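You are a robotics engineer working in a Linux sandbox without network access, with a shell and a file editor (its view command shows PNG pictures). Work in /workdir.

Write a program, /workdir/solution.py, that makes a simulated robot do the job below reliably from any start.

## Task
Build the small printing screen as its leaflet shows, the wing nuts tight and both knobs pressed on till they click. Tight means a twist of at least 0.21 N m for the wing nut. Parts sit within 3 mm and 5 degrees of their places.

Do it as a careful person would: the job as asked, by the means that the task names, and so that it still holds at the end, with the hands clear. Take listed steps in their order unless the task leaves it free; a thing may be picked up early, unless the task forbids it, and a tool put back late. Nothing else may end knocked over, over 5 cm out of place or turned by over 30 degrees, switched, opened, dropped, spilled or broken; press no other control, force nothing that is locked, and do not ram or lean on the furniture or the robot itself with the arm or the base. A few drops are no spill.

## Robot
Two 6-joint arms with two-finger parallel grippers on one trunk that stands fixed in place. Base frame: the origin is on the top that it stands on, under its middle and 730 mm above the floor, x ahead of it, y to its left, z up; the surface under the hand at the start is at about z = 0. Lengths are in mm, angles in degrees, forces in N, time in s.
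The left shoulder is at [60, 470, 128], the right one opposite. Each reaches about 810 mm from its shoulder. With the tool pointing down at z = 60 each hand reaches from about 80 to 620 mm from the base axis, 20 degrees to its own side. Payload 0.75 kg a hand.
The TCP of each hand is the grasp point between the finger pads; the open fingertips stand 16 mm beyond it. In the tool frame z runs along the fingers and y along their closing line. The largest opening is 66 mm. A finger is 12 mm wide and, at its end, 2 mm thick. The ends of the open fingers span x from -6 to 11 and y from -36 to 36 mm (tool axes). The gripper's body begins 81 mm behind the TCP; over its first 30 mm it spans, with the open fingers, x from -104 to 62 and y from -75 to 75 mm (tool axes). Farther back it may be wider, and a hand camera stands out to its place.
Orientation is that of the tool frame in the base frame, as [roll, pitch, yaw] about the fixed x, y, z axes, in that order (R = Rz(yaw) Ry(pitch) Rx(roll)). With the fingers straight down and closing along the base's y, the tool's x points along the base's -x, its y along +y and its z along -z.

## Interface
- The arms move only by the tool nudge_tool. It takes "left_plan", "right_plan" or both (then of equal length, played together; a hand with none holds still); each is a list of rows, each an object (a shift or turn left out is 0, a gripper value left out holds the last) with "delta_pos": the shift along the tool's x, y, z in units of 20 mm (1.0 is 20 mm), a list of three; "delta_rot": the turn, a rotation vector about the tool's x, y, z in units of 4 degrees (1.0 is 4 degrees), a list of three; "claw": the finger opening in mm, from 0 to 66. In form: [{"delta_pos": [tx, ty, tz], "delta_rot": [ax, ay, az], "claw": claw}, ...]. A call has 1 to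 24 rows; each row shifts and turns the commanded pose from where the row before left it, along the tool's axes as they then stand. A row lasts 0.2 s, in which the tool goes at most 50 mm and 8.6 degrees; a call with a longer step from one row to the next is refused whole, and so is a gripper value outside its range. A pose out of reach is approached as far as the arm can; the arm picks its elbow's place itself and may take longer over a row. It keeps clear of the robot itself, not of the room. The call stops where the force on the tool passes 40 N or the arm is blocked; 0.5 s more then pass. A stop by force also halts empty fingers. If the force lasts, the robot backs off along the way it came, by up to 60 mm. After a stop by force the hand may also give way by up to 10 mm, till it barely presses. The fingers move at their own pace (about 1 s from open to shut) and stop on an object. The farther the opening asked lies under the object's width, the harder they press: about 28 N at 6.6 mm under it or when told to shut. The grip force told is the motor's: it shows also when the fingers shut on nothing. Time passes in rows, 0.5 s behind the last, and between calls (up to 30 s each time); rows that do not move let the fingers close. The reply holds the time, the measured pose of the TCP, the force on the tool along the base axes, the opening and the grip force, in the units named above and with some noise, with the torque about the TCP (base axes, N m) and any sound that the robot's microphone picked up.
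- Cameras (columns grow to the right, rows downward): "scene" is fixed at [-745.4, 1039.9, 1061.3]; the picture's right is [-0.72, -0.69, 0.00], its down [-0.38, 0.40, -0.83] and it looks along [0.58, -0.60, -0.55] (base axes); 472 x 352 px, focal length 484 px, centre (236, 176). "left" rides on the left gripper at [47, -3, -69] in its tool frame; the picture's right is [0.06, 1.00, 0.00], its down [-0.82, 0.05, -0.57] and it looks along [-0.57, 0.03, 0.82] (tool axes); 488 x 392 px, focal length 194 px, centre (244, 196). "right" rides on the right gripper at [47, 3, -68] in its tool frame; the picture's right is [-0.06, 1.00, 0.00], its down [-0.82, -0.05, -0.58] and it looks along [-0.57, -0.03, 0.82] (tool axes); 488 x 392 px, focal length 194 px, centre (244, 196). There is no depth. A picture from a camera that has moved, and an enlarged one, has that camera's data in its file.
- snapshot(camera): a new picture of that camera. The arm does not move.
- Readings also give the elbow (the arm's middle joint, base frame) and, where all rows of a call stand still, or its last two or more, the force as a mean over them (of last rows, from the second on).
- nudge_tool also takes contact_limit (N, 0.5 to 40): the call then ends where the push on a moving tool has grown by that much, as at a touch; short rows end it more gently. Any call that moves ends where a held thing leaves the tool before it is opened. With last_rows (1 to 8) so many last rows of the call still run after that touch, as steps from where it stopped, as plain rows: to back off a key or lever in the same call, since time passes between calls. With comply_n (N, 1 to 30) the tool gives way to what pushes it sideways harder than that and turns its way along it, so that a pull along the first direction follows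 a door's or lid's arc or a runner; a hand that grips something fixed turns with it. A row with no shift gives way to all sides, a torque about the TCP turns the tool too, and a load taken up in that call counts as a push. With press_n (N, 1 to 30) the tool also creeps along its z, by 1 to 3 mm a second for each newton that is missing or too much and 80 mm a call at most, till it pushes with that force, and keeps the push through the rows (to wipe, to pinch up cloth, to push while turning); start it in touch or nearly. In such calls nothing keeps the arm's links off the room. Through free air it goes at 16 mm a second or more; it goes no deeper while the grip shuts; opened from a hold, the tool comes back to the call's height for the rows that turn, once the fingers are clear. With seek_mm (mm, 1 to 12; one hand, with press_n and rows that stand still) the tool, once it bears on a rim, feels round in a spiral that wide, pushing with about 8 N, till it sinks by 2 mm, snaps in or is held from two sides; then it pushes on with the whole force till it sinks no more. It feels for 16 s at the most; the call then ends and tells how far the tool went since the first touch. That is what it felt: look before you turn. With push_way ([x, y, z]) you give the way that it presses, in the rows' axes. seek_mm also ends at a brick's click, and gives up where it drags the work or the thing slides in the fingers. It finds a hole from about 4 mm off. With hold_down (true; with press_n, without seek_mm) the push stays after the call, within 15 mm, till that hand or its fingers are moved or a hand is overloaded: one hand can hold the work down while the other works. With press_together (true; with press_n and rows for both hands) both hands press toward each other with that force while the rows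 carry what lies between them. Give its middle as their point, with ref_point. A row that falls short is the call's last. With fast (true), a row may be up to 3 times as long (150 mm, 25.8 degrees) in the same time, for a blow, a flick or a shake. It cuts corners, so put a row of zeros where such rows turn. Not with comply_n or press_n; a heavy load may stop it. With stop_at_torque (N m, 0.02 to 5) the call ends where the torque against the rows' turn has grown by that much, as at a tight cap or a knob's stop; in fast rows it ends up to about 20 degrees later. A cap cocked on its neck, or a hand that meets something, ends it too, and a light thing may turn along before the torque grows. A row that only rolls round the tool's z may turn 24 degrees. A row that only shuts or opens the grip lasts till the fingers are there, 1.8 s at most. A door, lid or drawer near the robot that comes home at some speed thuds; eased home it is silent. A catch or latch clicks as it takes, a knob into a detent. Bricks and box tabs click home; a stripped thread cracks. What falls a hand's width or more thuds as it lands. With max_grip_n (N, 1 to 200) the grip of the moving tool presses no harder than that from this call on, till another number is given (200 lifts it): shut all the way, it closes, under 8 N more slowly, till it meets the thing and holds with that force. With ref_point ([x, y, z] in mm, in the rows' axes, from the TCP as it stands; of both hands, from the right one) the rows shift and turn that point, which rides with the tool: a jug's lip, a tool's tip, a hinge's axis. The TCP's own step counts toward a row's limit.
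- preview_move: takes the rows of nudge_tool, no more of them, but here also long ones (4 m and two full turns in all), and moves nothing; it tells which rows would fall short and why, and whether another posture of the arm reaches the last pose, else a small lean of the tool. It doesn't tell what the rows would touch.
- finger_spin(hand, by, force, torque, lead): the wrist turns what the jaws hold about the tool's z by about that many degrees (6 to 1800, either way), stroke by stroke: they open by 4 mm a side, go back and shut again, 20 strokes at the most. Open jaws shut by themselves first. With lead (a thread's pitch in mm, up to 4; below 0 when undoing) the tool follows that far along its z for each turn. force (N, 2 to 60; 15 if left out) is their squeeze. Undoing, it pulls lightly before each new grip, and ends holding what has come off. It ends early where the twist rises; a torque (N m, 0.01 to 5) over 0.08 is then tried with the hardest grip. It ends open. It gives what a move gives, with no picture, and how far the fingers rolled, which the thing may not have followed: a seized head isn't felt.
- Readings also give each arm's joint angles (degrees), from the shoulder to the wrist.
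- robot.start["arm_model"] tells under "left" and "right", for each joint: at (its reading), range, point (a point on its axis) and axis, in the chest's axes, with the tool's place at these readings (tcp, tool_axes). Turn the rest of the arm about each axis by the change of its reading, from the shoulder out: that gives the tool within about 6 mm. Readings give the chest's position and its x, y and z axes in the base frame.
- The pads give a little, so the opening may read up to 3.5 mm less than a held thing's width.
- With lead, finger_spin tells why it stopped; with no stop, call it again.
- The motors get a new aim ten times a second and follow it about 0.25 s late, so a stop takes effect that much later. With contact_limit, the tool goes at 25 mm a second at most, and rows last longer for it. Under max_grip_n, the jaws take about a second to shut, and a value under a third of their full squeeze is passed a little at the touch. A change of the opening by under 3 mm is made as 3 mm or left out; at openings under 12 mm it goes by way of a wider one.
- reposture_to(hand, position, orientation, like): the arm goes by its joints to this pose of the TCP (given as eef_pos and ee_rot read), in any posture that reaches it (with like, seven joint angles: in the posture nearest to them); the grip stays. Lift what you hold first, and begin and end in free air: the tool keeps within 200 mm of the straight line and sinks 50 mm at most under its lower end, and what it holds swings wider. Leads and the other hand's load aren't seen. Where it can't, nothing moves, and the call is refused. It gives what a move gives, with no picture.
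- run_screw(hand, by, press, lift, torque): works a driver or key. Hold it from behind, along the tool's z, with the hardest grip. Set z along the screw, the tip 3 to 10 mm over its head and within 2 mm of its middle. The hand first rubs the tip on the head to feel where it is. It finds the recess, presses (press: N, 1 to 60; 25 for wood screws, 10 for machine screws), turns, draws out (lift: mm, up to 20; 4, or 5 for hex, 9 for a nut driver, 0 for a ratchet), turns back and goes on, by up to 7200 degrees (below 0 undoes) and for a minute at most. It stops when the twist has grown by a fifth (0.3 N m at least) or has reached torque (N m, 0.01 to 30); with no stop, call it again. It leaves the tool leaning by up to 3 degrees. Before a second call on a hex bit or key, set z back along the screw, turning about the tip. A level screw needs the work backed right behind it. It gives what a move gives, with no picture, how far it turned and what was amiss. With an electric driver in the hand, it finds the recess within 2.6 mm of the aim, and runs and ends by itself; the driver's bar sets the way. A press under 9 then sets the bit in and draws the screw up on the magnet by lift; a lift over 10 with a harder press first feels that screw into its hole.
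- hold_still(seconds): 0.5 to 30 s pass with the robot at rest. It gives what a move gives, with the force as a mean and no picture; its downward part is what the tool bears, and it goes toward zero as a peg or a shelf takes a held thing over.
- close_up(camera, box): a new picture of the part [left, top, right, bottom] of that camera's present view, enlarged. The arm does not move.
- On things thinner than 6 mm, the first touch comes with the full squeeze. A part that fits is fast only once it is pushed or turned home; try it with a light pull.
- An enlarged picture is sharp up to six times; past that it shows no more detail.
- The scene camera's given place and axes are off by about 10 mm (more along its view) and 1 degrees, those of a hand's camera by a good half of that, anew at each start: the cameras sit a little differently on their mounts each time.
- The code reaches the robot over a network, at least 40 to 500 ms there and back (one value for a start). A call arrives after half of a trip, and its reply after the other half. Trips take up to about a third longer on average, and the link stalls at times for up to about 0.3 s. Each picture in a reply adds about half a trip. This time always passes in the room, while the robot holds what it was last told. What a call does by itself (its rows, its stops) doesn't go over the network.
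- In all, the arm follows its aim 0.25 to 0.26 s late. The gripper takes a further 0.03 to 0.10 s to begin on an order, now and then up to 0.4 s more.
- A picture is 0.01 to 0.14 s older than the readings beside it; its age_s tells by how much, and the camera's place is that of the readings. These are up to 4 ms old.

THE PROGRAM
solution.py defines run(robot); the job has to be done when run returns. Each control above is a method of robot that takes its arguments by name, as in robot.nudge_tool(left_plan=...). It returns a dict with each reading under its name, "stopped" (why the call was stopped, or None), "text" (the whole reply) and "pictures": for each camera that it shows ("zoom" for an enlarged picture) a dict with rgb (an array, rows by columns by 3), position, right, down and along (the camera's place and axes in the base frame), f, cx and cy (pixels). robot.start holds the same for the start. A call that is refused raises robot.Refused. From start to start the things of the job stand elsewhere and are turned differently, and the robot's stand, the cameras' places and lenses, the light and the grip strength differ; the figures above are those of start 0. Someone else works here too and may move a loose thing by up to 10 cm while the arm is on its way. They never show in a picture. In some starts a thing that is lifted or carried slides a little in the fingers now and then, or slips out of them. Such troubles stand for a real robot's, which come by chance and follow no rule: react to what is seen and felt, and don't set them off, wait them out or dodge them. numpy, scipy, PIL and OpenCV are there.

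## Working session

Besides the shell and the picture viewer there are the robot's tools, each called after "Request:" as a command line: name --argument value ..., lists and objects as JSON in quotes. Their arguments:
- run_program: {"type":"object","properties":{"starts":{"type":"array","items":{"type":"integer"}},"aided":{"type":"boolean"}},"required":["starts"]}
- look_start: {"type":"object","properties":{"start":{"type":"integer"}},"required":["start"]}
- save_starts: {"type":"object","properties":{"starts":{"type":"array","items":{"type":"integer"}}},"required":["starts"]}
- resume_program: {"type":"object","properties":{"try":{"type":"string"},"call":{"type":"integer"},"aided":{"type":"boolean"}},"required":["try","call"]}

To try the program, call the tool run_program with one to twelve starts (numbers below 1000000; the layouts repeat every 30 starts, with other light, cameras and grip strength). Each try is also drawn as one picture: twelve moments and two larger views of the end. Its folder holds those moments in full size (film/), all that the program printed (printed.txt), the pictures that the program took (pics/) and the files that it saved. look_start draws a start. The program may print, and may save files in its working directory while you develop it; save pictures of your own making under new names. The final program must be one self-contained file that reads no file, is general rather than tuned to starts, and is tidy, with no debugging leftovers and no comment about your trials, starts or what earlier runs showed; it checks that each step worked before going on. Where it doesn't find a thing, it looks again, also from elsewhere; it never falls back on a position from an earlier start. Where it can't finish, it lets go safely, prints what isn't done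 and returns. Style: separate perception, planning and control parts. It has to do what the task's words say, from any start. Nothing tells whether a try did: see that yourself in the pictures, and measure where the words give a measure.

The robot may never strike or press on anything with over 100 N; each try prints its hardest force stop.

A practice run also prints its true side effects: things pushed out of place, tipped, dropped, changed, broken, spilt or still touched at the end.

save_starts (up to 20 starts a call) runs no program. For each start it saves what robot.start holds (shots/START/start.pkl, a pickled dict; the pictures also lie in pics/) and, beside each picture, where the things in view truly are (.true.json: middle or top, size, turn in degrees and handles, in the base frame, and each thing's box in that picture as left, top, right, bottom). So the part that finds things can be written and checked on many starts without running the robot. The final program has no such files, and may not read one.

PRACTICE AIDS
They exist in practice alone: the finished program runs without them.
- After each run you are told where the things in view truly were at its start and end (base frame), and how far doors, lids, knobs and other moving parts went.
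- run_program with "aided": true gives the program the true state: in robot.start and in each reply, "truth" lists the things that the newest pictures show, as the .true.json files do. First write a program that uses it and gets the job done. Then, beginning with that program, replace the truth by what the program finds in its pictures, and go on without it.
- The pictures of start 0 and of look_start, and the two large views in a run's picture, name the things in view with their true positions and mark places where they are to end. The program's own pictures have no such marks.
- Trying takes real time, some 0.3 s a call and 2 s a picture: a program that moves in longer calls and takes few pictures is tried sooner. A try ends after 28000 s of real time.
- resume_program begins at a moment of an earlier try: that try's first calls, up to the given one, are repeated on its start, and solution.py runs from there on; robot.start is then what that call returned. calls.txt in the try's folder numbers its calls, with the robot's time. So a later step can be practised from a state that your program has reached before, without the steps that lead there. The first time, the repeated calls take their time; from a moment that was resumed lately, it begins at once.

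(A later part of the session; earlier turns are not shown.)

View /workdir/start0/pics/000_scene.png

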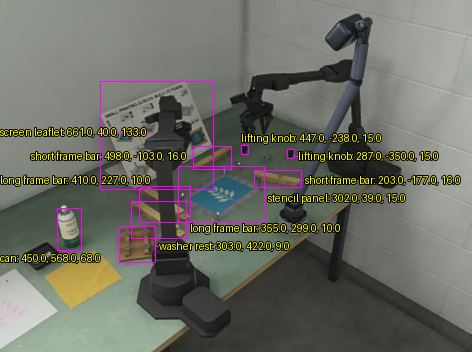

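```bash
cd /workdir; dev/n.sh 035 0 1200 170 | grep -v -E '^[0-9]+ (fits|pins)' | head -170
```

```text
7 mount 0.98
37 calibrated 9 [0.3 0.3 0.4 0.3 0.4 0.2 0.5 0.2 0.2]
41 mount 0.99
71 calibrated 18 [0.3 0.4 0.5 0.3 0.5 0.3 0.4 0.3 0.2 0.5 0.1 0.4 0.2 0.2 0.5 0.1 0.4 0.3]
145 panel again [None, None, np.float64(0.92)] [0 -0 -0.1 0.2 -0 0.1]
145 survey [304.8 36.2] -85.95 wall -582.0 long bar[412 224 10] long bar[358 296 10] short bar[499 -106 17] short bar[204 -179 18] knob[452 -242 15] knob[288 -354 15] was
150 transfer left long bar [357.7 296.2 9.9] tilt 0.62 -> 1 [219 30.1 2] 0.0 cost 1.41 leans 180.0 179.38
153 check long bar 0.96 295 [-0.7 0.3 -0.1 0.1 0.1 -0.1]
160 at grip [0.1 -2.8 -2.8 -0.1 0.3 0]
161 gripped 27.1 28.2 [0.4 -2.7 -2.2 -0.1 0.2 0]
163 SETBACK stopped in row 9 (left hand): the held thing left the tool; the commanded pose is now the measured one
238 panel again [None, np.float64(0.89), np.float64(0.9)] [-1 0.5 0.4 0.2 0.1 -0.2]
238 survey [303.8 36.6] -86.12 wall -582.0 long bar[412 225 11] long bar[357 310 10] short bar[499 -106 17] short bar[204 -179 18] knob[288 -356 15] knob[454 -244 15] was
241 transfer left long bar [356.8 310 10.4] tilt 0.37 -> 1 [218 30.8 2] 0.0 cost 1.22 leans 180.0 179.63
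244 check long bar 0.96 290 [-0.1 0.2 -0.7 0.1 0.2 0.1]
249 at grip [-0.3 0.2 0.4 0.1 0.2 -0.2]
250 gripped 27.1 28.2 [0.1 -0.4 1.8 -0.1 -0.1 -0.1]
254 hold 0.9 496 [0 -0.3 -0.1 0.2 -0.1 0.2]
254 panel 0.96 218 [1.1 -0.8 0.2 -0.3 0 -0.2]
259 lined up 0.79 [0.1 -0.3 -0.2 -0.5 -0.3 -0.2]
260 dipped [-0.4 0.8 21.8 1 0.4 0.1]
260 hold 0.95 282 [-0.1 -0 0 -0 0.2 -0]
260 on pins [-4 -8.9] 0.97
262 slide 0 [0.2 -0.4 18.5 -0.1 -0 0]
266 slide 1 [-0 -0.1 13.4 0.4 0.1 -0]
267 slide 1 [1.4 -0.1 7.2 -0 -0.1 -0]
268 slide 1 [1.4 -0.2 1.3 -0 -0 0.1]
269 slide 1 [1.5 -0.8 0.7 -0.2 -0.1 0]
270 hold 0.96 282 [0.2 0.1 -0.1 -0.2 0.3 -0.2]
270 seated [1.1 0.7]
275 panel 0.89 223 [2.3 -0.3 -0.3 -0.4 0.1 0.1]
275 check long bar 0.95 290 [0.1 0.3 1.3 0.1 -0.1 0.1]
275 sits True 0.42 [1.1 1.6] 0.27
275 transfer left long bar [412.1 224.6 10.8] tilt 0.1 -> 0 [393.1 41.3 1.5] 0.42 cost 2.14 leans 180.0 179.59
280 check long bar 0.96 296 [-0.7 0 -0.8 0.1 -0.1 -0.1]
285 at grip [-0.5 0.7 0.3 0.1 0.2 -0.1]
286 gripped 27.1 28.1 [-0.4 0.3 1.6 -0 0.1 -0]
290 hold 0.88 499 [-0.5 -0.3 0.4 -0 0.1 -0.1]
290 panel 0.92 175 [-0.7 0.5 0.5 -0 0 0]
301 lined up 1.44 [0.5 -0.5 0.3 -0.4 -0.6 0.1]
302 dipped [-1.1 1.2 20.3 1 1.1 -0.1]
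302 hold 0.92 283 [-0.2 -0.1 -0.1 0.1 -0.1 0]
302 on pins [-9.9 -5.8] 1.57
304 slide 0 [1.3 -1.9 17.6 -0.1 -0.2 -0.2]
308 slide 1 [-0 -0.6 10.3 0.8 0.2 -0.1]
309 slide 1 [0.8 -1.7 5 0.1 -0.2 -0.1]
313 slide 2 [1.3 -1.6 -0.5 0.5 0 0]
314 hold 0.95 285 [-0.5 0 -0.1 0 -0.7 -0.1]
314 seated [-0.2 -0.5]
319 panel 0.91 193 [2.7 -1.6 1 -0 0 0]
319 check long bar 0.95 290 [0.1 -0.4 -0.5 -0.1 -0.1 -0]
319 sits True 0.42 [-0.2 -0.7] 0.19
325 transfer right short bar [204.3 -179.2 17.6] tilt 0.29 -> 0 [317.1 -81.2 3.1] 0.05 cost 2.74 leans 180.0 179.75
328 check short bar 0.89 314 [-0.8 -0.5 0 0.5 0 0]
333 at grip [1.3 0.3 -1.2 -0.1 -0.3 -0.2]
334 gripped 27.0 28.2 [1.2 0.4 -1.5 0.2 -0.3 -0.1]
339 hold 0.81 581 [0.1 0.5 0.4 -0.1 -0.1 0.1]
339 panel 0.94 113 [-0.8 -1.1 0.4 0.4 0.2 0.3]
345 lined up 0.96 [0.4 0.2 -0.1 -0 0.1 -0.2]
346 dipped [-2.1 -0.4 13.5 -0.2 0.5 0.2]
346 hold 0.89 290 [0.3 0.1 -0.1 -0.1 0.1 -0.1]
346 on pins [-5.5 -3.7] 0.83
348 slide 0 [-1.8 -0 11.1 0.1 0.3 0.2]
352 slide 1 [-1.3 1.2 11 0.5 0.5 0.4]
356 slide 2 [-1.6 1.7 10.9 0.7 0.5 0.4]
360 slide 3 [-1.6 2.3 11.1 0.9 0.5 0.6]
364 slide 4 [-1.8 2.3 11 1 0.4 0.7]
365 hold 0.92 289 [-0.1 -0 -0.3 0 -0.4 0]
365 seated [11.4 11.3]
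371 slide 1 [-1.3 4.5 11 1.4 0.2 1]
372 slide 1 [-1.5 1.7 6.8 0.3 0.2 0.3]
376 slide 2 [-1.1 3 7 1.1 0.1 0.7]
380 slide 3 [-1.3 3.3 6.7 0.7 0.2 0.8]
384 slide 4 [-1 4.5 6.8 1.1 0 1.1]
385 hold 0.89 291 [0.5 -0.1 -0.3 0.5 3.2 0.1]
385 seated [2.4 12]
391 slide 1 [-1.3 4.1 7 1.1 -0.1 0.9]
395 slide 2 [-1.2 4.8 7 1.1 -0.1 1.1]
399 slide 3 [-1.6 4.6 6.9 0.9 -0 1.3]
403 slide 4 [-1.6 4.4 6.7 1 -0.2 1.4]
404 hold 0.88 288 [0.5 0.1 -0.5 -0.2 3.5 -0.1]
404 seated [2.4 12]
410 hold 0.82 571 [-0.2 -0.1 0.2 0.3 -0.1 0.1]
410 panel 0.88 160 [-4.6 4.3 0.3 -0.1 0.4 1.6]
421 lined up 2.74 [0.7 -1 0.2 -0.6 1.4 -0.3]
422 dipped [-0.8 0.6 14.1 0.4 -1.2 0.7]
422 hold 0.88 291 [-0.1 -0.1 -0.2 0.2 -2.1 -0.1]
422 on pins [1 -8.9] 2.95
426 hold 0.79 579 [-0.2 0.1 0.1 -0.4 -0.1 0.1]
426 panel 0.96 115 [-0.8 -0.9 0.7 0.1 0.1 -0.4]
432 lined up 0.8 [-0.3 -0.2 0.2 -0.3 0.5 -0]
433 dipped [-0.7 -0.4 12 -0.2 -0.2 0.1]
433 hold 0.89 290 [0.2 0.1 -0.1 -0.2 0 -0.1]
433 on pins [-5.8 -6.3] 0.16
435 slide 0 [-1.1 -0.4 6.9 -0.1 0.2 0.2]
439 slide 1 [-0.2 1.1 6.3 0.3 0.1 0.6]
443 slide 2 [0.5 2.8 6.2 1.1 -0.2 0.8]
447 slide 3 [0.5 3.2 6.1 0.7 -0.4 1.1]
451 slide 4 [-0.1 3.1 6 0.8 -0.4 1.4]
452 hold 0.8 290 [0.5 -0 -0.6 0.4 3.3 -0.1]
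452 seated [2.2 10.8]
458 slide 1 [0 4 6.4 1 -0.2 1.3]
462 slide 2 [0.3 4.7 6.6 1.1 -0.5 1.3]
466 slide 3 [-0.1 5.2 6.6 1.1 -0.5 1.7]
470 slide 4 [0.8 5.8 6.4 1.2 -0.7 1.9]
471 hold 0.69 297 [-2.1 0.9 -1.5 -1.5 1.9 -0.4]
471 seated [6.3 9.9]
477 slide 1 [1.9 6.9 7.7 1.7 -0.7 2.3]
481 slide 2 [1.7 7.2 7.9 2 -1 2.4]
485 slide 3 [1.3 7 7.8 1.8 -0.8 2.5]
489 slide 4 [1.1 6 7.7 1.2 -0.7 2.5]
490 hold 0.76 301 [-5.4 0.1 1.9 -2 3.7 0.9]
490 seated [2.2 10.9]
496 hold 0.63 584 [1.9 0.1 -0.1 -0.5 0.4 0.4]
496 panel 0.89 152 [-4.7 4.2 0.5 -0 0.4 1.9]
507 lined up 2.61 [0.9 0.8 1.7 -0.7 0.2 0.3]
508 dipped [-1.4 0.3 19 1.3 -0.2 -0.2]
508 hold 0.69 291 [-3.1 0.2 0.5 -0.4 -0.2 0]
508 on pins [1.8 0.2] 1.61
511 SETBACK a short bar did not go on
514 hold 0.76 300 [4 -0 -0.6 0.2 0.1 -0.1]
519 put 1 [1.1 0.4 -1.8 -1.2 -0.7 -1.6] tilt 1.58
559 view blocked a pose is out of reach
597 panel again [None, None, np.float64(0.88)] [0.8 0.7 -1.2 0.1 -0.5 -0.4]
597 survey [299.2 41.8] -83.22 wall -584.0 short bar[499 -107 17] short bar[198 -182 17] knob[450 -240 15] knob[286 -354 15] washer[294 466 18] washer[318 378 18] washer[
597 transfer right short bar [198.3 -181.8 17.5] tilt 0.84 -> 0 [312.9 -73.4 2] 0.0 cost 5.75 leans 180.0 179.16
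601 check short bar 0.89 313 [0.6 0.8 -0.1 0 0.3 -0]
605 at grip [-0.1 0.6 0.4 -0 -0 -0.2]
606 gripped 27.0 28.2 [-0.2 0.7 0.5 0 0.1 -0.1]
613 hold 0.83 578 [-1.5 0.6 0.5 -0.1 -0.4 0.1]
613 panel 0.96 117 [-0.7 -0.8 0.7 0 0.1 0.1]
621 lined up 0.81 [0.2 0.2 -0.1 0.4 -0.4 -0.2]
622 dipped [-0.1 -0.8 15.7 -0.6 0.4 0.1]
622 hold 0.9 292 [-0 0.1 -0.1 -0.2 0.1 -0.1]
622 on pins [-1.5 -3.3] 0.78
626 hold 0.81 579 [0 -0.1 0.1 0.2 -0.1 0.1]
626 panel 0.96 121 [0.1 -0.5 0.5 0.2 0.1 -0]
630 lined up 0.5 [-0.2 -0.1 -0.1 0.1 -0.1 -0.1]
631 dipped [-0.4 -0.5 14.3 -0.5 0.3 0.1]
631 hold 0.91 292 [-0.1 0 0 -0.1 0.2 -0.1]
631 on pins [-3 -4.9] 0.66
633 slide 0 [0.8 0.2 10.4 -0.1 0.1 0]
637 slide 1 [0.7 0.1 9.5 -0.3 0.3 0.2]
638 slide 1 [0.5 0.2 6 -0 -0.2 0.2]
642 slide 2 [1.2 -0.8 4.4 -0.3 0.2 0.2]
643 slide 2 [0.9 -0.4 1.2 -0 -0 0.2]
644 hold 0.91 293 [0.2 -0.1 -0.2 0.1 -0 -0.1]
644 seated [0.6 0.6]
649 panel 0.91 158 [0.1 -0.9 1.2 -0 0.1 0.1]
649 check short bar 0.9 300 [-0.1 0 0 0.3 0 -0]
649 sits True 0.09 [0 0] 0.25
655 transfer left short bar [499 -106.6 17.5] tilt 0.59 -> None [370 290 0] 0.0 cost 58.6 leans 140.0 140.22
658 check short bar 0.84 284 [1.2 1.5 -2 0 0.2 0.1]
663 at grip [-1.1 1.6 -0.3 0.2 0.2 -0.1]
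664 gripped 27.0 28.3 [-0.6 1.5 2 -0.1 -0.1 0.1]
669 hold 0.82 263 [-0.8 -0.8 -0.2 0.4 -0 0.4]
672 put 1 [-0.5 2 0.5 0.1 0.1 -0] tilt 0.11
676 transfer left short bar [370.4 288 16] tilt 0.0 -> 1 [284.7 154.8 3.2] 0.1 cost 2.74 leans 180.0 179.9
681 check short bar 0.9 309 [-0.5 -0.9 0 0.3 -0 0.2]
687 at grip [-0.2 1.3 0.8 0.1 0 -0.2]
688 gripped 27.0 27.5 [-0.2 1.2 1 0.1 0 -0.1]
693 hold 0.83 602 [-0.3 -0.2 0.7 -0.1 -0.1 -0.2]
693 panel 0.97 120 [-10.2 2.2 0.7 -0.2 0 1.8]
698 lined up 0.98 [-0.1 -0.1 0 -0.8 -0.2 0.1]
699 dipped [0.3 -0.4 15.7 1.1 0.4 -0.1]
699 hold 0.89 311 [-0.3 0.2 -0.2 -0.3 -3.5 0]
699 on pins [2.7 -7.2] 3.54
703 hold 0.85 600 [-1.3 -0.1 0.3 0.3 0.1 0.1]
703 panel 0.95 125 [0.4 -0.4 0.4 -0.5 0 -0.1]
714 lined up 3.59 [-0.2 1.6 0.3 -0.5 0.5 0]
```

```bash
cd /workdir; cat > dev/t_dead.py <<'EOF'
def run(robot):
    arm=Arm(robot,'right',Room()); arm.sync()
    arm.swing(from_shoulder('right',40,480,120),rest=2)
    def show(name,v): print(name,' '.join('%d'%round(100*x) for x in v))
    E=np.eye(6)
    for j in (5,4,2):
      for mode in ('plain','kick'):
        q0=arm.q.copy(); mid,half=arm.slack(q0); base=q0+mid
        arm.send([base],rest=1); out=[]
        for k in range(1,19):
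            aim=base+E[j]*0.1*k
            arm.send([aim+E[1]*0.3,aim] if mode=='kick' else [aim],rest=0)
            out.append(arm.q[j]-q0[j])
        show(f'j{j} {mode}',out)
        print('   others',np.round(arm.q-q0,2))
EOF
python3 dev/build.py dev/t_dead.py dev/wrap.py
```

```text
(no output)
```

Request:
run_program --starts '[0]'

```text
start 0: the program ran to its end; ended at 106 s after 117 calls; force stops 0; side effects: none; picture: runs/036_start0/film.png
truly, at the start (base frame, mm): stencil panel middle [302.0, 39.0, 15.0], turned -86.0 degrees; long frame bar middle [410.0, 227.0, 10.0], turned 0.0 degrees; short frame bar middle [203.0, -177.0, 16.0], turned 25.0 degrees; long frame bar middle [355.0, 299.0, 10.0], turned 2.0 degrees; short frame bar middle [498.0, -103.0, 16.0], turned 93.0 degrees; washer middle [257.0, 419.0, 18.0], turned -126.0 degrees; washer middle [349.0, 426.0, 18.0], turned -126.0 degrees; washer middle [314.0, 378.0, 18.0], turned -126.0 degrees; lifting knob middle [287.0, -350.0, 15.0], turned 67.0 degrees; lifting knob middle [447.0, -238.0, 15.0], turned -149.0 degrees; wing nut middle [398.0, -145.0, 7.0], turned 154.0 degrees; wing nut middle [415.0, -447.0, 7.0], turned 91.0 degrees; wing nut middle [341.0, -263.0, 7.0], turned -162.0 degrees; washer rest middle [303.0, 422.0, 9.0], turned -126.0 degrees; screen leaflet middle [661.0, 40.0, 133.0], turned -88.0 degrees; can middle [450.0, 568.0, 68.0], turned -90.0 degrees
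truly, at the end (base frame, mm): stencil panel middle [302.0, 39.0, 15.0], turned -86.0 degrees; long frame bar middle [410.0, 227.0, 10.0], turned 0.0 degrees; short frame bar middle [203.0, -177.0, 16.0], turned 25.0 degrees; long frame bar middle [355.0, 299.0, 10.0], turned 2.0 degrees; short frame bar middle [498.0, -103.0, 16.0], turned 93.0 degrees; washer middle [257.0, 419.0, 18.0], turned -126.0 degrees; washer middle [349.0, 426.0, 18.0], turned -126.0 degrees; washer middle [314.0, 378.0, 18.0], turned -126.0 degrees; lifting knob middle [287.0, -350.0, 15.0], turned 67.0 degrees; lifting knob middle [447.0, -238.0, 15.0], turned -149.0 degrees; wing nut middle [398.0, -145.0, 7.0], turned 154.0 degrees; wing nut middle [490.0, -345.0, 7.0], turned 163.0 degrees; washer rest middle [303.0, 422.0, 9.0], turned -126.0 degrees; screen leaflet middle [661.0, 40.0, 133.0], turned -88.0 degrees; can middle [450.0, 568.0, 68.0], turned -90.0 degrees
j5 plain 0 0 0 20 20 20 20 40 50 80 80 80 105 105 105 130 130 130
   others [ 0.   -0.1   0.03 -0.    0.    1.3 ]
j5 kick 5 4 4 39 39 39 39 38 78 79 79 107 107 107 117 127 131 132
   others [-0.05 -0.03 -0.37  0.11  0.22  1.32]
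j4 plain 1 0 0 68 68 66 66 85 86 89 87 103 104 118 135 135 150 165
   others [ 0.03 -0.1  -0.25 -0.01  1.65  0.02]
j4 kick 14 49 60 74 99 74 74 108 122 122 121 121 116 120 151 163 200 199
   others [ 0.02  0.02 -0.39  0.01  1.99 -0.04]
j2 plain -1 -1 10 11 10 11 12 32 34 58 60 61 62 89 92 93 95 131
   others [ 0.04 -0.04  1.31 -0.    0.    0.02]
j2 kick -25 -42 -44 -21 3 4 19 20 21 30 29 62 84 83 83 83 101 121
   others [0.01 0.03 1.21 0.09 0.11 0.  ]
```

```bash
cd /workdir; cat > dev/t_rep.py <<'EOF'
def run(robot):
    np.set_printoptions(precision=2,suppress=True,linewidth=200)
    arm=Arm(robot,'right',Room()); arm.sync(); rng=np.random.default_rng(0)
    for r,lean in ((340,0),(490,0),(640,22)):
        arm.swing(from_shoulder('right',40,r,100,0,lean),rest=2); q0=arm.q.copy()
        mid,half=arm.slack(q0); J=jacobian('right',q0); print('r',r,'half',half)
        for name,prof,back in (('fast',[1,1,0],0.6),('mid',[1,1,.6,.3,0],0.6),('slow',[1,1,.7,.5,.35,.2,.1,0],0.6),('mid1.2',[1,1,.6,.3,0],1.2)):
            way=np.array([1,1,1,1,1,1.]); res=[]
            for k in range(8):
                g=q0+rng.uniform(-.15,.15,6); cmd=g+mid+way*half
                arm.send([cmd-way*(2.6*half+back*np.array([.5,1,1,1,1,1]))*t for t in prof],rest=1)
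                res.append(arm.q-g)
            res=np.array(res); print(' ',name,'mean',res.mean(0),'std',res.std(0),'xyz',(res@J[:3].T).std(0))
EOF
python3 dev/build.py dev/t_rep.py dev/wrap.py
```

```text
(no output)
```

Request:
run_program --starts '[3]'

```text
start 3: the program ran to its end; ended at 193 s after 103 calls; force stops 0; side effects: none; picture: runs/037_start3/film.png
truly, at the start (base frame, mm): stencil panel middle [267.0, 51.0, 15.0], turned 6.0 degrees; long frame bar middle [390.0, 232.0, 10.0], turned -3.0 degrees; short frame bar middle [469.0, 38.0, 16.0], turned -85.0 degrees; long frame bar middle [378.0, 302.0, 10.0], turned 171.0 degrees; short frame bar middle [361.0, -487.0, 16.0], turned 151.0 degrees; washer middle [394.0, 457.0, 18.0], turned -85.0 degrees; washer middle [398.0, 398.0, 18.0], turned -85.0 degrees; washer middle [463.0, 463.0, 18.0], turned -85.0 degrees; washer middle [468.0, 403.0, 18.0], turned -85.0 degrees; lifting knob middle [266.0, -354.0, 15.0], turned -50.0 degrees; lifting knob middle [204.0, -122.0, 15.0], turned 140.0 degrees; wing nut middle [339.0, -205.0, 7.0], turned -34.0 degrees; wing nut middle [206.0, -298.0, 7.0], turned 162.0 degrees; wing nut middle [462.0, -241.0, 7.0], turned 111.0 degrees; wing nut middle [327.0, -277.0, 7.0], turned 152.0 degrees; washer rest middle [431.0, 430.0, 9.0], turned -85.0 degrees
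truly, at the end (base frame, mm): stencil panel middle [267.0, 51.0, 15.0], turned 6.0 degrees; long frame bar middle [390.0, 232.0, 10.0], turned -3.0 degrees; short frame bar middle [469.0, 38.0, 16.0], turned -85.0 degrees; long frame bar middle [378.0, 302.0, 10.0], turned 171.0 degrees; short frame bar middle [361.0, -487.0, 16.0], turned 151.0 degrees; washer middle [394.0, 457.0, 18.0], turned -85.0 degrees; washer middle [398.0, 398.0, 18.0], turned -85.0 degrees; washer middle [463.0, 463.0, 18.0], turned -85.0 degrees; washer middle [468.0, 403.0, 18.0], turned -85.0 degrees; lifting knob middle [266.0, -354.0, 15.0], turned -50.0 degrees; lifting knob middle [204.0, -122.0, 15.0], turned 140.0 degrees; wing nut middle [339.0, -205.0, 7.0], turned -34.0 degrees; wing nut middle [206.0, -298.0, 7.0], turned 162.0 degrees; wing nut middle [462.0, -241.0, 7.0], turned 111.0 degrees; wing nut middle [327.0, -277.0, 7.0], turned 152.0 degrees; screen leaflet middle [659.0, 35.0, 133.0], turned -92.0 degrees
r 340 half [0.17 0.61 0.47 0.2  0.28 0.17]
  fast mean [-0.   -0.15  0.3   0.1   0.1   0.03] std [0.09 0.07 0.1  0.08 0.12 0.1 ] xyz [0.54 0.28 0.51]
  mid mean [ 0.11 -0.03  0.17 -0.01  0.19  0.18] std [0.07 0.08 0.15 0.11 0.11 0.16] xyz [0.74 0.26 0.43]
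  slow mean [ 0.07 -0.06  0.17  0.06  0.11  0.11] std [0.05 0.11 0.08 0.08 0.05 0.16] xyz [0.38 0.38 0.34]
  mid1.2 mean [-0.03 -0.12  0.08  0.04  0.2  -0.08] std [0.04 0.14 0.17 0.07 0.19 0.12] xyz [0.23 0.33 0.61]
r 490 half [0.17 0.86 0.47 0.2  0.28 0.17]
  fast mean [ 0.07 -0.17  0.32  0.06 -0.02  0.05] std [0.05 0.2  0.28 0.07 0.12 0.13] xyz [0.74 0.56 1.04]
  mid mean [ 0.08 -0.03  0.01 -0.04  0.29  0.16] std [0.05 0.14 0.17 0.09 0.18 0.19] xyz [0.37 0.37 0.7 ]
  slow mean [-0.    0.11 -0.04  0.1   0.36  0.04] std [0.06 0.1  0.16 0.08 0.08 0.12] xyz [0.77 0.47 1.06]
  mid1.2 mean [ 0.01  0.08 -0.19  0.    0.39  0.02] std [0.03 0.13 0.2  0.1  0.13 0.11] xyz [0.44 0.51 0.25]
r 640 half [0.17 1.01 0.47 0.2  0.28 0.17]
  fast mean [ 0.04  0.4  -0.73  0.13  0.7  -0.1 ] std [0.09 0.22 0.45 0.11 0.26 0.11] xyz [0.49 0.69 0.74]
  mid mean [ 0.04  0.38 -0.64  0.11  0.74 -0.12] std [0.08 0.15 0.2  0.11 0.22 0.07] xyz [0.67 0.58 1.31]
  slow mean [-0.01  0.25 -0.37  0.05  0.62 -0.03] std [0.04 0.21 0.28 0.1  0.26 0.13] xyz [0.47 0.46 1.73]
  mid1.2 mean [ 0.07  0.2  -0.14  0.11  0.51 -0.1 ] std [0.07 0.25 0.33 0.1  0.24 0.13] xyz [0.75 0.49 1.69]
```

```bash
cd /workdir/dev; cat > jl7.py <<'EOF'
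from jl import *
np.set_printoptions(precision=2,suppress=True,linewidth=200)
L=[o for o in joint_log('037') if 3<=o['rows']<=12]
L=L[-97:]
import itertools
groups=[list(g) for k,g in itertools.groupby(joint_log('037'),key=lambda o:round(o['q'][2]/8))]
for g in groups:
    if len(g)<30: continue
    g=g[-32:]; J=jacobian('right',g[0]['q']); print('q',g[0]['q'])
    R=np.array([o['aim']-o['q']-o['mid'] for o in g])
    T=R@J.T; a=np.radians(g[0]['q'][0]); Z=rot_z(-g[0]['q'][0]); T=np.c_[T[:,:3]@Z.T,T[:,3:]@Z.T]
    print('mean lead',R.mean(0),'tool',T.mean(0),'tool std',T.std(0))
    w,V=np.linalg.eigh(np.cov(R[:,[1,2,4]].T)); print('eig',np.sqrt(w)); print(V.T, '-> tool', V.T@(np.r_[Z@J[:3],Z@J[3:]][[0,2,4]][:,[1,2,4]]).T)
print(np.c_[R,T][::2])
EOF
python3 jl7.py
```

```text
q [ 39.96   1.26 113.71   0.12  65.09  -0.14]
mean lead [0.13 0.7  0.29 0.15 0.13 0.11] tool [-2.44  1.28 -5.51  0.14  1.12 -0.04] tool std [0.59 0.46 0.62 0.09 0.12 0.12]
eig [0.07 0.1  0.2 ]
[[ 0.49  0.69  0.54]
 [ 0.78 -0.07 -0.62]
 [-0.39  0.72 -0.57]] -> tool [[-6.02 -6.14  1.71]
 [ 2.18 -4.28  0.09]
 [-1.96 -1.14 -0.23]]
q [40.38 28.39 73.99  0.12 77.97  0.18]
mean lead [0.13 0.86 0.45 0.17 0.02 0.1 ] tool [-2.57  1.67 -9.59  0.17  1.33 -0.01] tool std [0.75 0.46 0.91 0.1  0.19 0.11]
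eig [0.08 0.1  0.37]
[[ 0.77  0.01 -0.64]
 [ 0.46  0.68  0.57]
 [-0.44  0.73 -0.52]] -> tool [[ 1.79 -6.61  0.14]
 [-5.35 -7.38  1.71]
 [-1.34  0.   -0.23]]
q [40.2  49.51 38.64 -0.01 70.01 -0.19]
mean lead [ 0.14  0.7   0.94  0.1  -0.37  0.26] tool [ -2.02   1.85 -13.5    0.2    1.27  -0.1 ] tool std [0.73 0.71 1.51 0.09 0.26 0.1 ]
eig [0.08 0.15 0.51]
[[ 0.84  0.14 -0.52]
 [ 0.34  0.61  0.71]
 [-0.42  0.78 -0.47]] -> tool [[ 0.87 -9.66  0.46]
 [-4.35 -8.73  1.67]
 [-0.68  0.22 -0.11]]
[[ -0.02   0.51   1.39   0.21  -0.38   0.13  -3.26   0.43 -14.33   0.26   1.52  -0.13]
 [  0.13   0.83   0.63   0.04  -0.15   0.17  -1.81   1.58 -13.25   0.11   1.31  -0.03]
 [  0.19   0.94   0.66  -0.01  -0.14   0.35  -2.02   2.05 -14.67   0.12   1.47  -0.14]
 [  0.2    0.83   0.82  -0.06  -0.25   0.27  -2.1    1.99 -14.35   0.04   1.41  -0.05]
 [  0.26   0.73   0.91  -0.09  -0.27   0.41  -2.23   2.57 -13.74   0.06   1.36  -0.13]
 [  0.21   0.63   1.28   0.01  -0.3    0.26  -3.25   2.42 -15.05   0.11   1.61  -0.03]
 [  0.03   0.8    0.88   0.33  -0.41   0.24  -1.72   1.35 -14.12   0.41   1.26  -0.18]
 [  0.06   0.63   1.3    0.1   -0.31   0.17  -3.28   1.05 -15.14   0.16   1.62  -0.09]
 [  0.12   0.7    0.76   0.35  -0.3    0.23  -1.7    2.49 -12.48   0.44   1.17  -0.08]
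 [  0.2    0.64   1.17   0.15  -0.45   0.42  -2.44   2.77 -14.24   0.31   1.37  -0.19]
 [  0.22   1.08   0.39   0.07  -0.05   0.21  -1.54   2.71 -14.53   0.15   1.42   0.03]
 [  0.21   0.75   1.05   0.14  -0.33   0.31  -2.49   2.75 -14.85   0.25   1.47  -0.08]
 [ -0.05   0.9    0.28   0.16  -0.27   0.27  -0.41  -0.08 -11.53   0.26   0.91  -0.3 ]
 [  0.16   0.6    1.18  -0.09  -0.38   0.45  -2.65   1.51 -13.88   0.08   1.39  -0.26]
 [  0.16   0.4    0.92   0.15  -0.56   0.31  -1.19   2.27  -9.8    0.27   0.76  -0.13]
 [  0.13   0.82   0.82  -0.01  -0.44   0.32  -1.47   1.39 -13.93   0.11   1.2   -0.17]]
```

```bash
cd /workdir/dev; cat > jl8.py <<'EOF'
from jl import *
np.set_printoptions(precision=2,suppress=True,linewidth=200)
import itertools
groups=[list(g)[-32:] for k,g in itertools.groupby(joint_log('037'),key=lambda o:round(o['q'][2]/8))]
res=[];cmd=[]
for g in groups:
    if len(g)<30: continue
    J=jacobian('right',g[0]['q'])
    T=np.array([o['aim']-o['q']-o['mid'] for o in g])@J.T
    res.append(T-T.mean(0)); 
    cmd.append([np.r_[forward('right',o['aim'])[:3,3],Rotation.from_matrix(forward('right',o['aim'])[:3,:3]).as_euler('xyz',degrees=True)] for o in g])
    r=res[-1]; print('autocorr',[round(np.corrcoef(r[1:,k],r[:-1,k])[0,1],2) for k in range(6)])
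res=np.vstack(res); cmd=np.vstack(cmd)
for k in range(6):
    out=[]
    for step in (np.geomspace(0.3,4,600) if k<3 else np.geomspace(0.08,0.8,600)):
        z=np.exp(2j*np.pi*cmd[:,k]/step); out.append((max(abs((z*res[:,m]).mean())/res[:,m].std() for m in ([k] if k<3 else [3,4,5])),step))
    print(k,[(round(a,2),round(b,3)) for a,b in sorted(out)[::-1][:4]])
EOF
python3 jl8.py; sed -n 1,3p ../runs/037_start3/calls.txt | cut -c1-300; python3 - <<'EOF'
import pickle
L=pickle.load(open('/workdir/runs/037_start3/calls.pkl','rb'))
print(L[20][2]['text'])
EOF
```

```text
autocorr [np.float64(0.51), np.float64(0.45), np.float64(0.15), np.float64(0.3), np.float64(0.02), np.float64(0.07)]
autocorr [np.float64(0.27), np.float64(-0.2), np.float64(0.06), np.float64(0.07), np.float64(-0.03), np.float64(-0.22)]
autocorr [np.float64(0.12), np.float64(0.24), np.float64(-0.21), np.float64(-0.14), np.float64(-0.31), np.float64(-0.13)]
0 [(np.float64(0.2), np.float64(0.688)), (np.float64(0.19), np.float64(0.709)), (np.float64(0.18), np.float64(0.301)), (np.float64(0.18), np.float64(0.676))]
1 [(np.float64(0.23), np.float64(0.311)), (np.float64(0.21), np.float64(1.146)), (np.float64(0.21), np.float64(1.107)), (np.float64(0.2), np.float64(1.161))]
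2 [(np.float64(0.19), np.float64(0.403)), (np.float64(0.19), np.float64(0.401)), (np.float64(0.19), np.float64(0.404)), (np.float64(0.18), np.float64(0.399))]
3 [(np.float64(0.14), np.float64(0.111)), (np.float64(0.14), np.float64(0.111)), (np.float64(0.14), np.float64(0.112)), (np.float64(0.14), np.float64(0.11))]
4 [(np.float64(0.2), np.float64(0.189)), (np.float64(0.2), np.float64(0.187)), (np.float64(0.2), np.float64(0.197)), (np.float64(0.2), np.float64(0.138))]
5 [(np.float64(0.16), np.float64(0.08)), (np.float64(0.16), np.float64(0.08)), (np.float64(0.16), np.float64(0.081)), (np.float64(0.16), np.float64(0.081))]
1 0.9 s reposture_to
2 0.9 s preview_move
3 3.7 s nudge_tool
clock: 33.6
left_eef_pos: [358.6, 214.0, 207.0]
left_ee_rot: [179.4, -0.5, 179.7]
left_contact_force: [0.1, -0.3, 0.0]
left_moment: [-0.02, -0.01, -0.03]
left_finger_gap: 66.0
left_finger_force: 0.1
left_joint angles: [40.7, 7.1, 0.0, 85.1, -0.1, 88.5, 40.3]
left_elbow: [133.1, 406.9, 417.9]
right_eef_pos: [318.2, -251.8, 99.4]
right_ee_rot: [179.9, 0.0, -140.2]
right_contact_force: [1.4, 0.4, 1.9]
right_moment: [0.08, -0.09, 0.02]
right_finger_gap: 66.0
right_finger_force: 0.0
right_joint angles: [40.1, 1.4, 0.0, 113.8, 0.2, 64.9, 0.2]
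right_elbow: [110.9, -426.9, 426.8]
right joints allow a turn about the tool's z of: [170.0, -170.0]
chest position: [0.1, 0.2, 128.0]
chest axes: [[1.0, 0.0, 0.0], [0.0, 1.0, 0.0], [0.0, 0.0, 1.0]]
```

```bash
cd /workdir; cat > dev/t_rep.py <<'EOF'
def run(robot):
    np.set_printoptions(precision=2,suppress=True,linewidth=200)
    arm=Arm(robot,'right',Room()); arm.sync(); rng=np.random.default_rng(0)
    arm.swing(from_shoulder('right',40,640,100,0,22),rest=2); q0=arm.q.copy()
    mid,half=arm.slack(q0); cmd=q0+mid+half; back=2.6*half+np.array([.5,1,1,1,1,1])
    def show(name,res):
        print(name)
        for j in (0,2,4,5): print('  j%d'%j,' '.join('%4d'%round(100*r[j]) for r in res))
    for name,prof,rest in (('fast',[1,1,0],1),('mid rest4',[1,1,.6,.3,0],4)):
        res=[]
        for k in range(7):
            arm.send([cmd-back*t for t in prof],rest=rest); res.append(arm.q-q0)
        show(name,res)
    res=[]
    for k in range(6): arm.send([],rest=3); res.append(arm.q-q0)
    show('zero rows',res)
    res=[]
    for k in range(8): arm.send([cmd+0.002*(k%2)],rest=0); res.append(arm.q-q0)
    show('tiny rows',res)
    res=[]
    for k in range(8):
        arm.send([cmd-back]*2)
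        T=forward('right',cmd); arm.take(robot.reposture_to(hand='right',position=T[:3,3].tolist(),orientation=Rotation.from_matrix(T[:3,:3]).as_euler('xyz',degrees=True).tolist())); arm.command,arm.aim=T,cmd
        res.append(arm.q-q0)
    show('reposture',res)
EOF
python3 dev/build.py dev/t_rep.py dev/wrap.py
```

```text
(no output)
```

Request:
resume_program --try "037_start3" --call 1

```text
start 3: the program ran to its end; ended at 1 s after 0 calls; force stops 0; side effects: none; picture: runs/038_start3/film.png
truly, at the start (base frame, mm): stencil panel middle [267.0, 51.0, 15.0], turned 6.0 degrees; long frame bar middle [390.0, 232.0, 10.0], turned -3.0 degrees; short frame bar middle [469.0, 38.0, 16.0], turned -85.0 degrees; long frame bar middle [378.0, 302.0, 10.0], turned 171.0 degrees; short frame bar middle [361.0, -487.0, 16.0], turned 151.0 degrees; washer middle [394.0, 457.0, 18.0], turned -85.0 degrees; washer middle [398.0, 398.0, 18.0], turned -85.0 degrees; washer middle [463.0, 463.0, 18.0], turned -85.0 degrees; washer middle [468.0, 403.0, 18.0], turned -85.0 degrees; lifting knob middle [266.0, -354.0, 15.0], turned -50.0 degrees; lifting knob middle [204.0, -122.0, 15.0], turned 140.0 degrees; wing nut middle [339.0, -205.0, 7.0], turned -34.0 degrees; wing nut middle [206.0, -298.0, 7.0], turned 162.0 degrees; wing nut middle [462.0, -241.0, 7.0], turned 111.0 degrees; wing nut middle [327.0, -277.0, 7.0], turned 152.0 degrees; washer rest middle [431.0, 430.0, 9.0], turned -85.0 degrees
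truly, at the end (base frame, mm): stencil panel middle [267.0, 51.0, 15.0], turned 6.0 degrees; long frame bar middle [390.0, 232.0, 10.0], turned -3.0 degrees; short frame bar middle [469.0, 38.0, 16.0], turned -85.0 degrees; long frame bar middle [378.0, 302.0, 10.0], turned 171.0 degrees; short frame bar middle [361.0, -487.0, 16.0], turned 151.0 degrees; washer middle [394.0, 457.0, 18.0], turned -85.0 degrees; washer middle [398.0, 398.0, 18.0], turned -85.0 degrees; washer middle [463.0, 463.0, 18.0], turned -85.0 degrees; washer middle [468.0, 403.0, 18.0], turned -85.0 degrees; lifting knob middle [266.0, -354.0, 15.0], turned -50.0 degrees; lifting knob middle [204.0, -122.0, 15.0], turned 140.0 degrees; wing nut middle [339.0, -205.0, 7.0], turned -34.0 degrees; wing nut middle [206.0, -298.0, 7.0], turned 162.0 degrees; wing nut middle [462.0, -241.0, 7.0], turned 111.0 degrees; wing nut middle [327.0, -277.0, 7.0], turned 152.0 degrees; washer rest middle [431.0, 430.0, 9.0], turned -85.0 degrees
Traceback (most recent call last):
  File "solution.py", line 2684, in run
    try: _run(P)
         ~~~~^^^
  File "solution.py", line 2593, in run
    arm=Arm(robot,'right',Room()); arm.sync(); rng=np.random.default_rng(0)
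  File "solution.py", line 1665, in __init__
    self.calibration = Calibration(side, self.read, camera_pose(robot.start["pictures"][side]))
                                                                ~~~~~~~~~~~~~~~~~~~~~~~^^^^^^
KeyError: 'right'
```

```bash
cd /workdir; sed -i "s/^    arm=Arm(robot/    robot.start=dict(robot.start,pictures=robot.snapshot(camera='right')['pictures'])\n    arm=Arm(robot/" dev/t_rep.py; python3 dev/build.py dev/t_rep.py dev/wrap.py
```

```text
(no output)
```

Request:
resume_program --try "037_start3" --call 1

```text
start 3: the program ran to its end; ended at 65 s after 48 calls; force stops 0; side effects: none; picture: runs/039_start3/film.png
truly, at the start (base frame, mm): stencil panel middle [267.0, 51.0, 15.0], turned 6.0 degrees; long frame bar middle [390.0, 232.0, 10.0], turned -3.0 degrees; short frame bar middle [469.0, 38.0, 16.0], turned -85.0 degrees; long frame bar middle [378.0, 302.0, 10.0], turned 171.0 degrees; short frame bar middle [361.0, -487.0, 16.0], turned 151.0 degrees; washer middle [394.0, 457.0, 18.0], turned -85.0 degrees; washer middle [398.0, 398.0, 18.0], turned -85.0 degrees; washer middle [463.0, 463.0, 18.0], turned -85.0 degrees; washer middle [468.0, 403.0, 18.0], turned -85.0 degrees; lifting knob middle [266.0, -354.0, 15.0], turned -50.0 degrees; lifting knob middle [204.0, -122.0, 15.0], turned 140.0 degrees; wing nut middle [339.0, -205.0, 7.0], turned -34.0 degrees; wing nut middle [206.0, -298.0, 7.0], turned 162.0 degrees; wing nut middle [462.0, -241.0, 7.0], turned 111.0 degrees; wing nut middle [327.0, -277.0, 7.0], turned 152.0 degrees; washer rest middle [431.0, 430.0, 9.0], turned -85.0 degrees
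truly, at the end (base frame, mm): stencil panel middle [267.0, 51.0, 15.0], turned 6.0 degrees; long frame bar middle [390.0, 232.0, 10.0], turned -3.0 degrees; short frame bar middle [469.0, 38.0, 16.0], turned -85.0 degrees; long frame bar middle [378.0, 302.0, 10.0], turned 171.0 degrees; short frame bar middle [361.0, -487.0, 16.0], turned 151.0 degrees; washer middle [394.0, 457.0, 18.0], turned -85.0 degrees; washer middle [398.0, 398.0, 18.0], turned -85.0 degrees; washer middle [463.0, 463.0, 18.0], turned -85.0 degrees; washer middle [468.0, 403.0, 18.0], turned -85.0 degrees; lifting knob middle [266.0, -354.0, 15.0], turned -50.0 degrees; lifting knob middle [204.0, -122.0, 15.0], turned 140.0 degrees; wing nut middle [339.0, -205.0, 7.0], turned -34.0 degrees; wing nut middle [206.0, -298.0, 7.0], turned 162.0 degrees; wing nut middle [462.0, -241.0, 7.0], turned 111.0 degrees; wing nut middle [327.0, -277.0, 7.0], turned 152.0 degrees; screen leaflet middle [659.0, 35.0, 133.0], turned -92.0 degrees
fast
  j0   12    9   11   15    1   17   22
  j2   42   22   35   65   90   43  113
  j4  -19   12   -8  -15  -49    3  -46
  j5   -4  -17   20  -22  -30   18    1
mid rest4
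  j0    1    6    6    1   15    0   -5
  j2   52   10  -66   -8   10   33   42
  j4   21   40   72   54   42   12   11
  j5  -21   -3   -7  -10    1  -12  -15
zero rows
  j0   -5   -2   -3   -2   -1   -1
  j2   52   50   51   52   51   52
  j4    5    8    6    3    4    4
  j5  -15  -14  -15  -15  -14  -14
tiny rows
  j0   -1    0   -1   -1   -1    0    0    1
  j2   53   52   53  102  102  104  103  103
  j4    3    2    2  -29  -27  -27  -28  -28
  j5  -14  -14  -14  -10   -9   -9   -9   -8
reposture
  j0   11   13    8   15   12   16   -3    0
  j2   -8  -17   40   60  -28   -6    9   -9
  j4   13   46  -12    0   43   21    9   19
  j5    1   -1  -21  -20  -19  -20  -14  -29
```

```bash
cd /workdir; cat > dev/t_rep.py <<'EOF'
def run(robot):
    np.set_printoptions(precision=1,suppress=True,linewidth=200)
    robot.start=dict(robot.start,pictures=robot.snapshot(camera='right')['pictures'])
    arm=Arm(robot,'right',Room()); arm.sync(); rng=np.random.default_rng(0)
    for r,lean in ((350,0),(500,0),(620,12)):
        for mode in ('A1','A3','old'):
            out=[]
            for k in range(6):
                goal=from_shoulder('right',40+rng.uniform(-2,2),r+rng.uniform(-9,9),60,rng.uniform(-9,9),lean)
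                arm.swing(shift(z=25)@goal); q=arm.joints(goal); mid,half=arm.slack(q); lead=mid+half
                if mode=='old':
                    arm.line(goal,8); n0=robot.n; arm.settle(goal,.5,1.5,1.5,3,8); n=robot.n-n0; lead=mid+half
                else:
                  for n in range(1,16):
                    arm.send([q+lead-(2*half+np.array([.4,.8,.8,.7,.7,.7]))*t for t in (1,1,.5,0)],rest=1)
                    lead=lead+(q-arm.q)*max(0.8/n**.8,.25); e=pose_error(goal,arm.tool)
                    if norm(e[:2])<.5 and abs(e[2])<1.5: break
                e0=norm(pose_error(goal,arm.tool)[:2])
                low=arm.swung_up(goal,-5); aim=arm.q+lead-half; a0=aim.copy(); a0[1]+=half[1]; aim[1]=arm.joints(low)[1]+lead[1]
                arm.send([aim] if mode!='A3' else [a0+(aim-a0)*t for t in (.33,.67,1)],rest=1)
                e=pose_error(low,arm.tool); out.append((n,e0,norm(e[:2]),e[2]))
            out=np.array(out).T; print(r,mode,'n',out[0].astype(int),'e0',out[1],'dipped',out[2],'z',out[3])
EOF
python3 dev/build.py dev/t_rep.py dev/wrap.py
```

```text
(no output)
```

Request:
resume_program --try "037_start3" --call 1

```text
start 3: the program ran to its end; ended at 367 s after 288 calls; force stops 0; side effects: none; picture: runs/040_start3/film.png
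truly, at the start (base frame, mm): stencil panel middle [267.0, 51.0, 15.0], turned 6.0 degrees; long frame bar middle [390.0, 232.0, 10.0], turned -3.0 degrees; short frame bar middle [469.0, 38.0, 16.0], turned -85.0 degrees; long frame bar middle [378.0, 302.0, 10.0], turned 171.0 degrees; short frame bar middle [361.0, -487.0, 16.0], turned 151.0 degrees; washer middle [394.0, 457.0, 18.0], turned -85.0 degrees; washer middle [398.0, 398.0, 18.0], turned -85.0 degrees; washer middle [463.0, 463.0, 18.0], turned -85.0 degrees; washer middle [468.0, 403.0, 18.0], turned -85.0 degrees; lifting knob middle [266.0, -354.0, 15.0], turned -50.0 degrees; lifting knob middle [204.0, -122.0, 15.0], turned 140.0 degrees; wing nut middle [339.0, -205.0, 7.0], turned -34.0 degrees; wing nut middle [206.0, -298.0, 7.0], turned 162.0 degrees; wing nut middle [462.0, -241.0, 7.0], turned 111.0 degrees; wing nut middle [327.0, -277.0, 7.0], turned 152.0 degrees; washer rest middle [431.0, 430.0, 9.0], turned -85.0 degrees
truly, at the end (base frame, mm): stencil panel middle [267.0, 51.0, 15.0], turned 6.0 degrees; long frame bar middle [390.0, 232.0, 10.0], turned -3.0 degrees; short frame bar middle [469.0, 38.0, 16.0], turned -85.0 degrees; long frame bar middle [378.0, 302.0, 10.0], turned 171.0 degrees; short frame bar middle [361.0, -487.0, 16.0], turned 151.0 degrees; washer middle [394.0, 457.0, 18.0], turned -85.0 degrees; washer middle [398.0, 398.0, 18.0], turned -85.0 degrees; washer middle [463.0, 463.0, 18.0], turned -85.0 degrees; washer middle [468.0, 403.0, 18.0], turned -85.0 degrees; lifting knob middle [266.0, -354.0, 15.0], turned -50.0 degrees; lifting knob middle [204.0, -122.0, 15.0], turned 140.0 degrees; wing nut middle [339.0, -205.0, 7.0], turned -34.0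 degrees; wing nut middle [206.0, -298.0, 7.0], turned 162.0 degrees; wing nut middle [462.0, -241.0, 7.0], turned 111.0 degrees; wing nut middle [327.0, -277.0, 7.0], turned 152.0 degrees; screen leaflet middle [659.0, 35.0, 133.0], turned -92.0 degrees
350 A1 n [2 2 4 3 2 3] e0 [0.1 0.2 0.3 0.5 0.2 0.2] dipped [0.5 0.2 0.2 0.2 0.6 0.1] z [-0.1 -0.5 -0.6 -0.5  0.  -0.4]
350 A3 n [ 2  5  7  4 14  3] e0 [0.3 0.5 0.3 0.2 0.3 0.2] dipped [0.4 1.1 0.9 0.8 1.3 0.3] z [-0.4  0.5  0.5 -0.1 -0.6  0.7]
350 old n [1 1 1 1 1 5] e0 [0.5 0.4 0.4 0.5 0.3 0.4] dipped [0.3 0.4 0.3 0.6 0.2 0.9] z [ 1.3  0.9 -0.2  1.   0.   0.4]
500 A1 n [6 5 2 3 4 4] e0 [0.3 0.5 0.5 0.4 0.4 0.4] dipped [0.4 0.4 0.8 0.5 0.2 0.7] z [ 0.6 -0.3 -1.3 -0.4 -0.4  0.3]
500 A3 n [8 5 2 2 3 4] e0 [0.1 0.1 0.1 0.2 0.4 0.4] dipped [0.7 0.3 0.4 0.2 0.8 0.3] z [-0.3 -0.2  2.   1.  -1.8 -0.9]
500 old n [1 2 0 7 7 2] e0 [0.4 0.2 0.1 0.3 0.3 0.3] dipped [0.4 0.5 0.5 0.7 0.2 0.4] z [-0.6 -2.1  1.7 -0.4  0.7  1.1]
Traceback (most recent call last):
  File "solution.py", line 2681, in run
    try: _run(P)
         ~~~~^^^
  File "solution.py", line 2600, in run
    arm.swing(shift(z=25)@goal); q=arm.joints(goal); mid,half=arm.slack(q); lead=mid+half
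    ~~~~~~~~~^^^^^^^^^^^^^^^^^^
  File "solution.py", line 1775, in swing
    path = self.room.route(self.side, self.q, self.joints(goal), load, step)
                                              ~~~~~~~~~~~^^^^^^
  File "solution.py", line 1696, in joints
    raise Blocked("a pose is out of reach")
<run_path>.Blocked: a pose is out of reach
```

```bash
cd /workdir; dev/n.sh 035 930 1335 330 | grep -v -E '^[0-9]+ (pins|hold|panel [0-9]|gripped)' | head -70 | cut -c1-330; python3 dev/ks.py 035 1190 1335 inspect
```

```text
931 check short bar 0.87 312 [-0.4 0.2 -0.2 0.3 -0.2 0.3]
931 sits True 0.79 [0.1 -0.6] 0.22
936 fits washer 0.88
936 inspect left washer [260 422 18.2] washer [-0.2 -5.4 -0.4] 0.69
939 fits washer 0.89
939 inspect left washer [318 378 18.2] washer [-1.3 -2.7 -0.6] 0.74
942 fits washer 0.85
942 inspect left washer [294 470 18.2] washer [0.8 -5 -0.5] 0.7
945 fits washer 0.90
945 inspect left washer [354 428 18.2] washer [-2.1 -4 -1] 0.99
945 transfer left washer [316.7 375.3 17.7] tilt 0.74 -> 1 [356.5 168.6 22] 0.4 cost 10.36 leans 180.0 178.87
949 check washer 0.92 348 [-0.2 0.1 0.2 0.1 0.2 -0.2]
954 at grip [0.1 -0.3 -1.5 0.1 0.2 0.2]
964 lined up 0.91 [-0.2 -0.3 -0.8 0.1 0.1 0.2]
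965 dipped [-0.2 0.7 6.4 0.1 0.1 -0.2]
965 on pins [-2.9] 1.79
969 check washer 0.88 257 [0.6 -0.6 -0.4 0 0.1 -0.3]
969 sits True 0.87 [-0.4] 0.17
969 transfer left washer [259.8 416.6 17.8] tilt 0.69 -> 2 [185.2 146 22.7] 0.15 cost 10.67 leans 180.0 179.37
973 check washer 0.93 331 [0 0.1 0.1 -0.1 0.1 -0.4]
977 at grip [-1.1 0.9 -1.1 0.1 0.5 0.1]
985 lined up 0.24 [0.1 -0.1 -0.1 0.2 0 -0]
986 dipped [-0.8 1 4.3 0.2 0.2 0.1]
986 on pins [-5.5] 4.86
991 check washer 0.9 258 [0.2 -0.2 -0.2 0 -0 -0.6]
991 sits True 0.29 [-0.2] 0.23
991 transfer left washer [351.9 424 17.3] tilt 0.99 -> 3 [217.2 -84 23.8] 0.29 cost 22.16 leans 168.0 166.87
996 check washer 0.94 275 [0.3 -0.2 0.5 -0.1 -0.1 -0.2]
1000 at grip [0.4 0.3 -0.3 0.1 0.1 0]
1011 lined up 0.87 [0.1 0.1 1 0 0.3 -0.2]
1012 dipped [0.7 -0.4 6.6 -0.2 -0.4 0.3]
1012 on pins [-1.5] 2.57
1029 lined up 1.35 [-0.5 0.4 0.3 0.6 0.5 -0.5]
1030 dipped [-0.1 1.3 2.7 -0 -0.3 0.5]
1030 on pins [-5.2] 0.76
1034 check washer 0.92 308 [-0.7 0.3 0.6 -0 0 0]
1034 sits True 0.76 [0.6] 0.13
1034 transfer left washer [294.8 465 17.8] tilt 0.7 -> 0 [388.5 -61.8 22.6] 0.16 cost 49.85 leans 158.0 158.72
1040 check washer 0.91 350 [-0.1 0.5 -0.1 0 0.4 -0.7]
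1044 at grip [1.1 1.1 1.3 -0.1 0.1 0.3]
1062 lined up 5.76 [-2.4 1.1 -3.1 0.8 1 -0]
1063 dipped [2.5 -1.4 9.3 -0.8 -0.9 0.1]
1063 on pins [1.2] 0.49
1070 lined up 0.4 [-0.2 -0 -0.1 -0.1 0.3 -0.1]
1071 dipped [0.6 -1.1 9.5 -0.2 -0.5 0.2]
1071 on pins [1.4] 0.34
1085 lined up 1.8 [-0.5 0.6 -0.3 1.1 1.1 -0.6]
1086 dipped [0.9 -1.9 9.3 -1.3 -1.3 0.7]
1086 on pins [1.2] 1.25
1100 lined up 1.02 [0.3 -0.2 1.2 0.3 0.6 -0.4]
1101 dipped [0.1 -1 8.2 -0.6 -0.8 0.6]
1101 on pins [0.1] 1.1
1103 SETBACK a washer did not go on
1114 put 1 [-0.6 0.8 2.1 -0.1 0.5 0.6] tilt 0.78
1193 panel again [None, None, None] None
1193 survey [287.5 42] -82.28 wall -582.0 knob[288 -356 15] knob[454 -244 15] wing nut[298 468 9] wing nut[412 -448 9] wing nut[342 -266 9] wing nut[488 -350 9] wing nut[398 -148 9]
1196 fits knob 0.89
1196 inspect right knob [288 -356 15] knob [-2 3.8 -1.4] 0.18
1199 fits knob 0.88
1199 inspect right knob [454 -244 15] knob [-4.9 3 -2.8] 9.03
1207 fits wing nut 0.22 washer 0.14 knob 0.27
1207 inspect left wing nut [298 468 9]
1214 fits wing nut 0.93
1214 inspect right wing nut [412 -448 9] wing nut [0 -1.7 -1.4] 90.38
1217 fits wing nut 0.84
1217 inspect right wing nut [342 -266 9] wing nut [-1.7 -0.4 -1.8] 92.05
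1220 fits wing nut 0.83
1220 inspect right wing nut [488 -350 9] wing nut [0.7 0.6 -2.6] 90.05
1223 fits wing nut 0.88
1223 inspect right wing nut [398 -148 9] wing nut [0.3 -0.3 -1.6] 90.19
15
```

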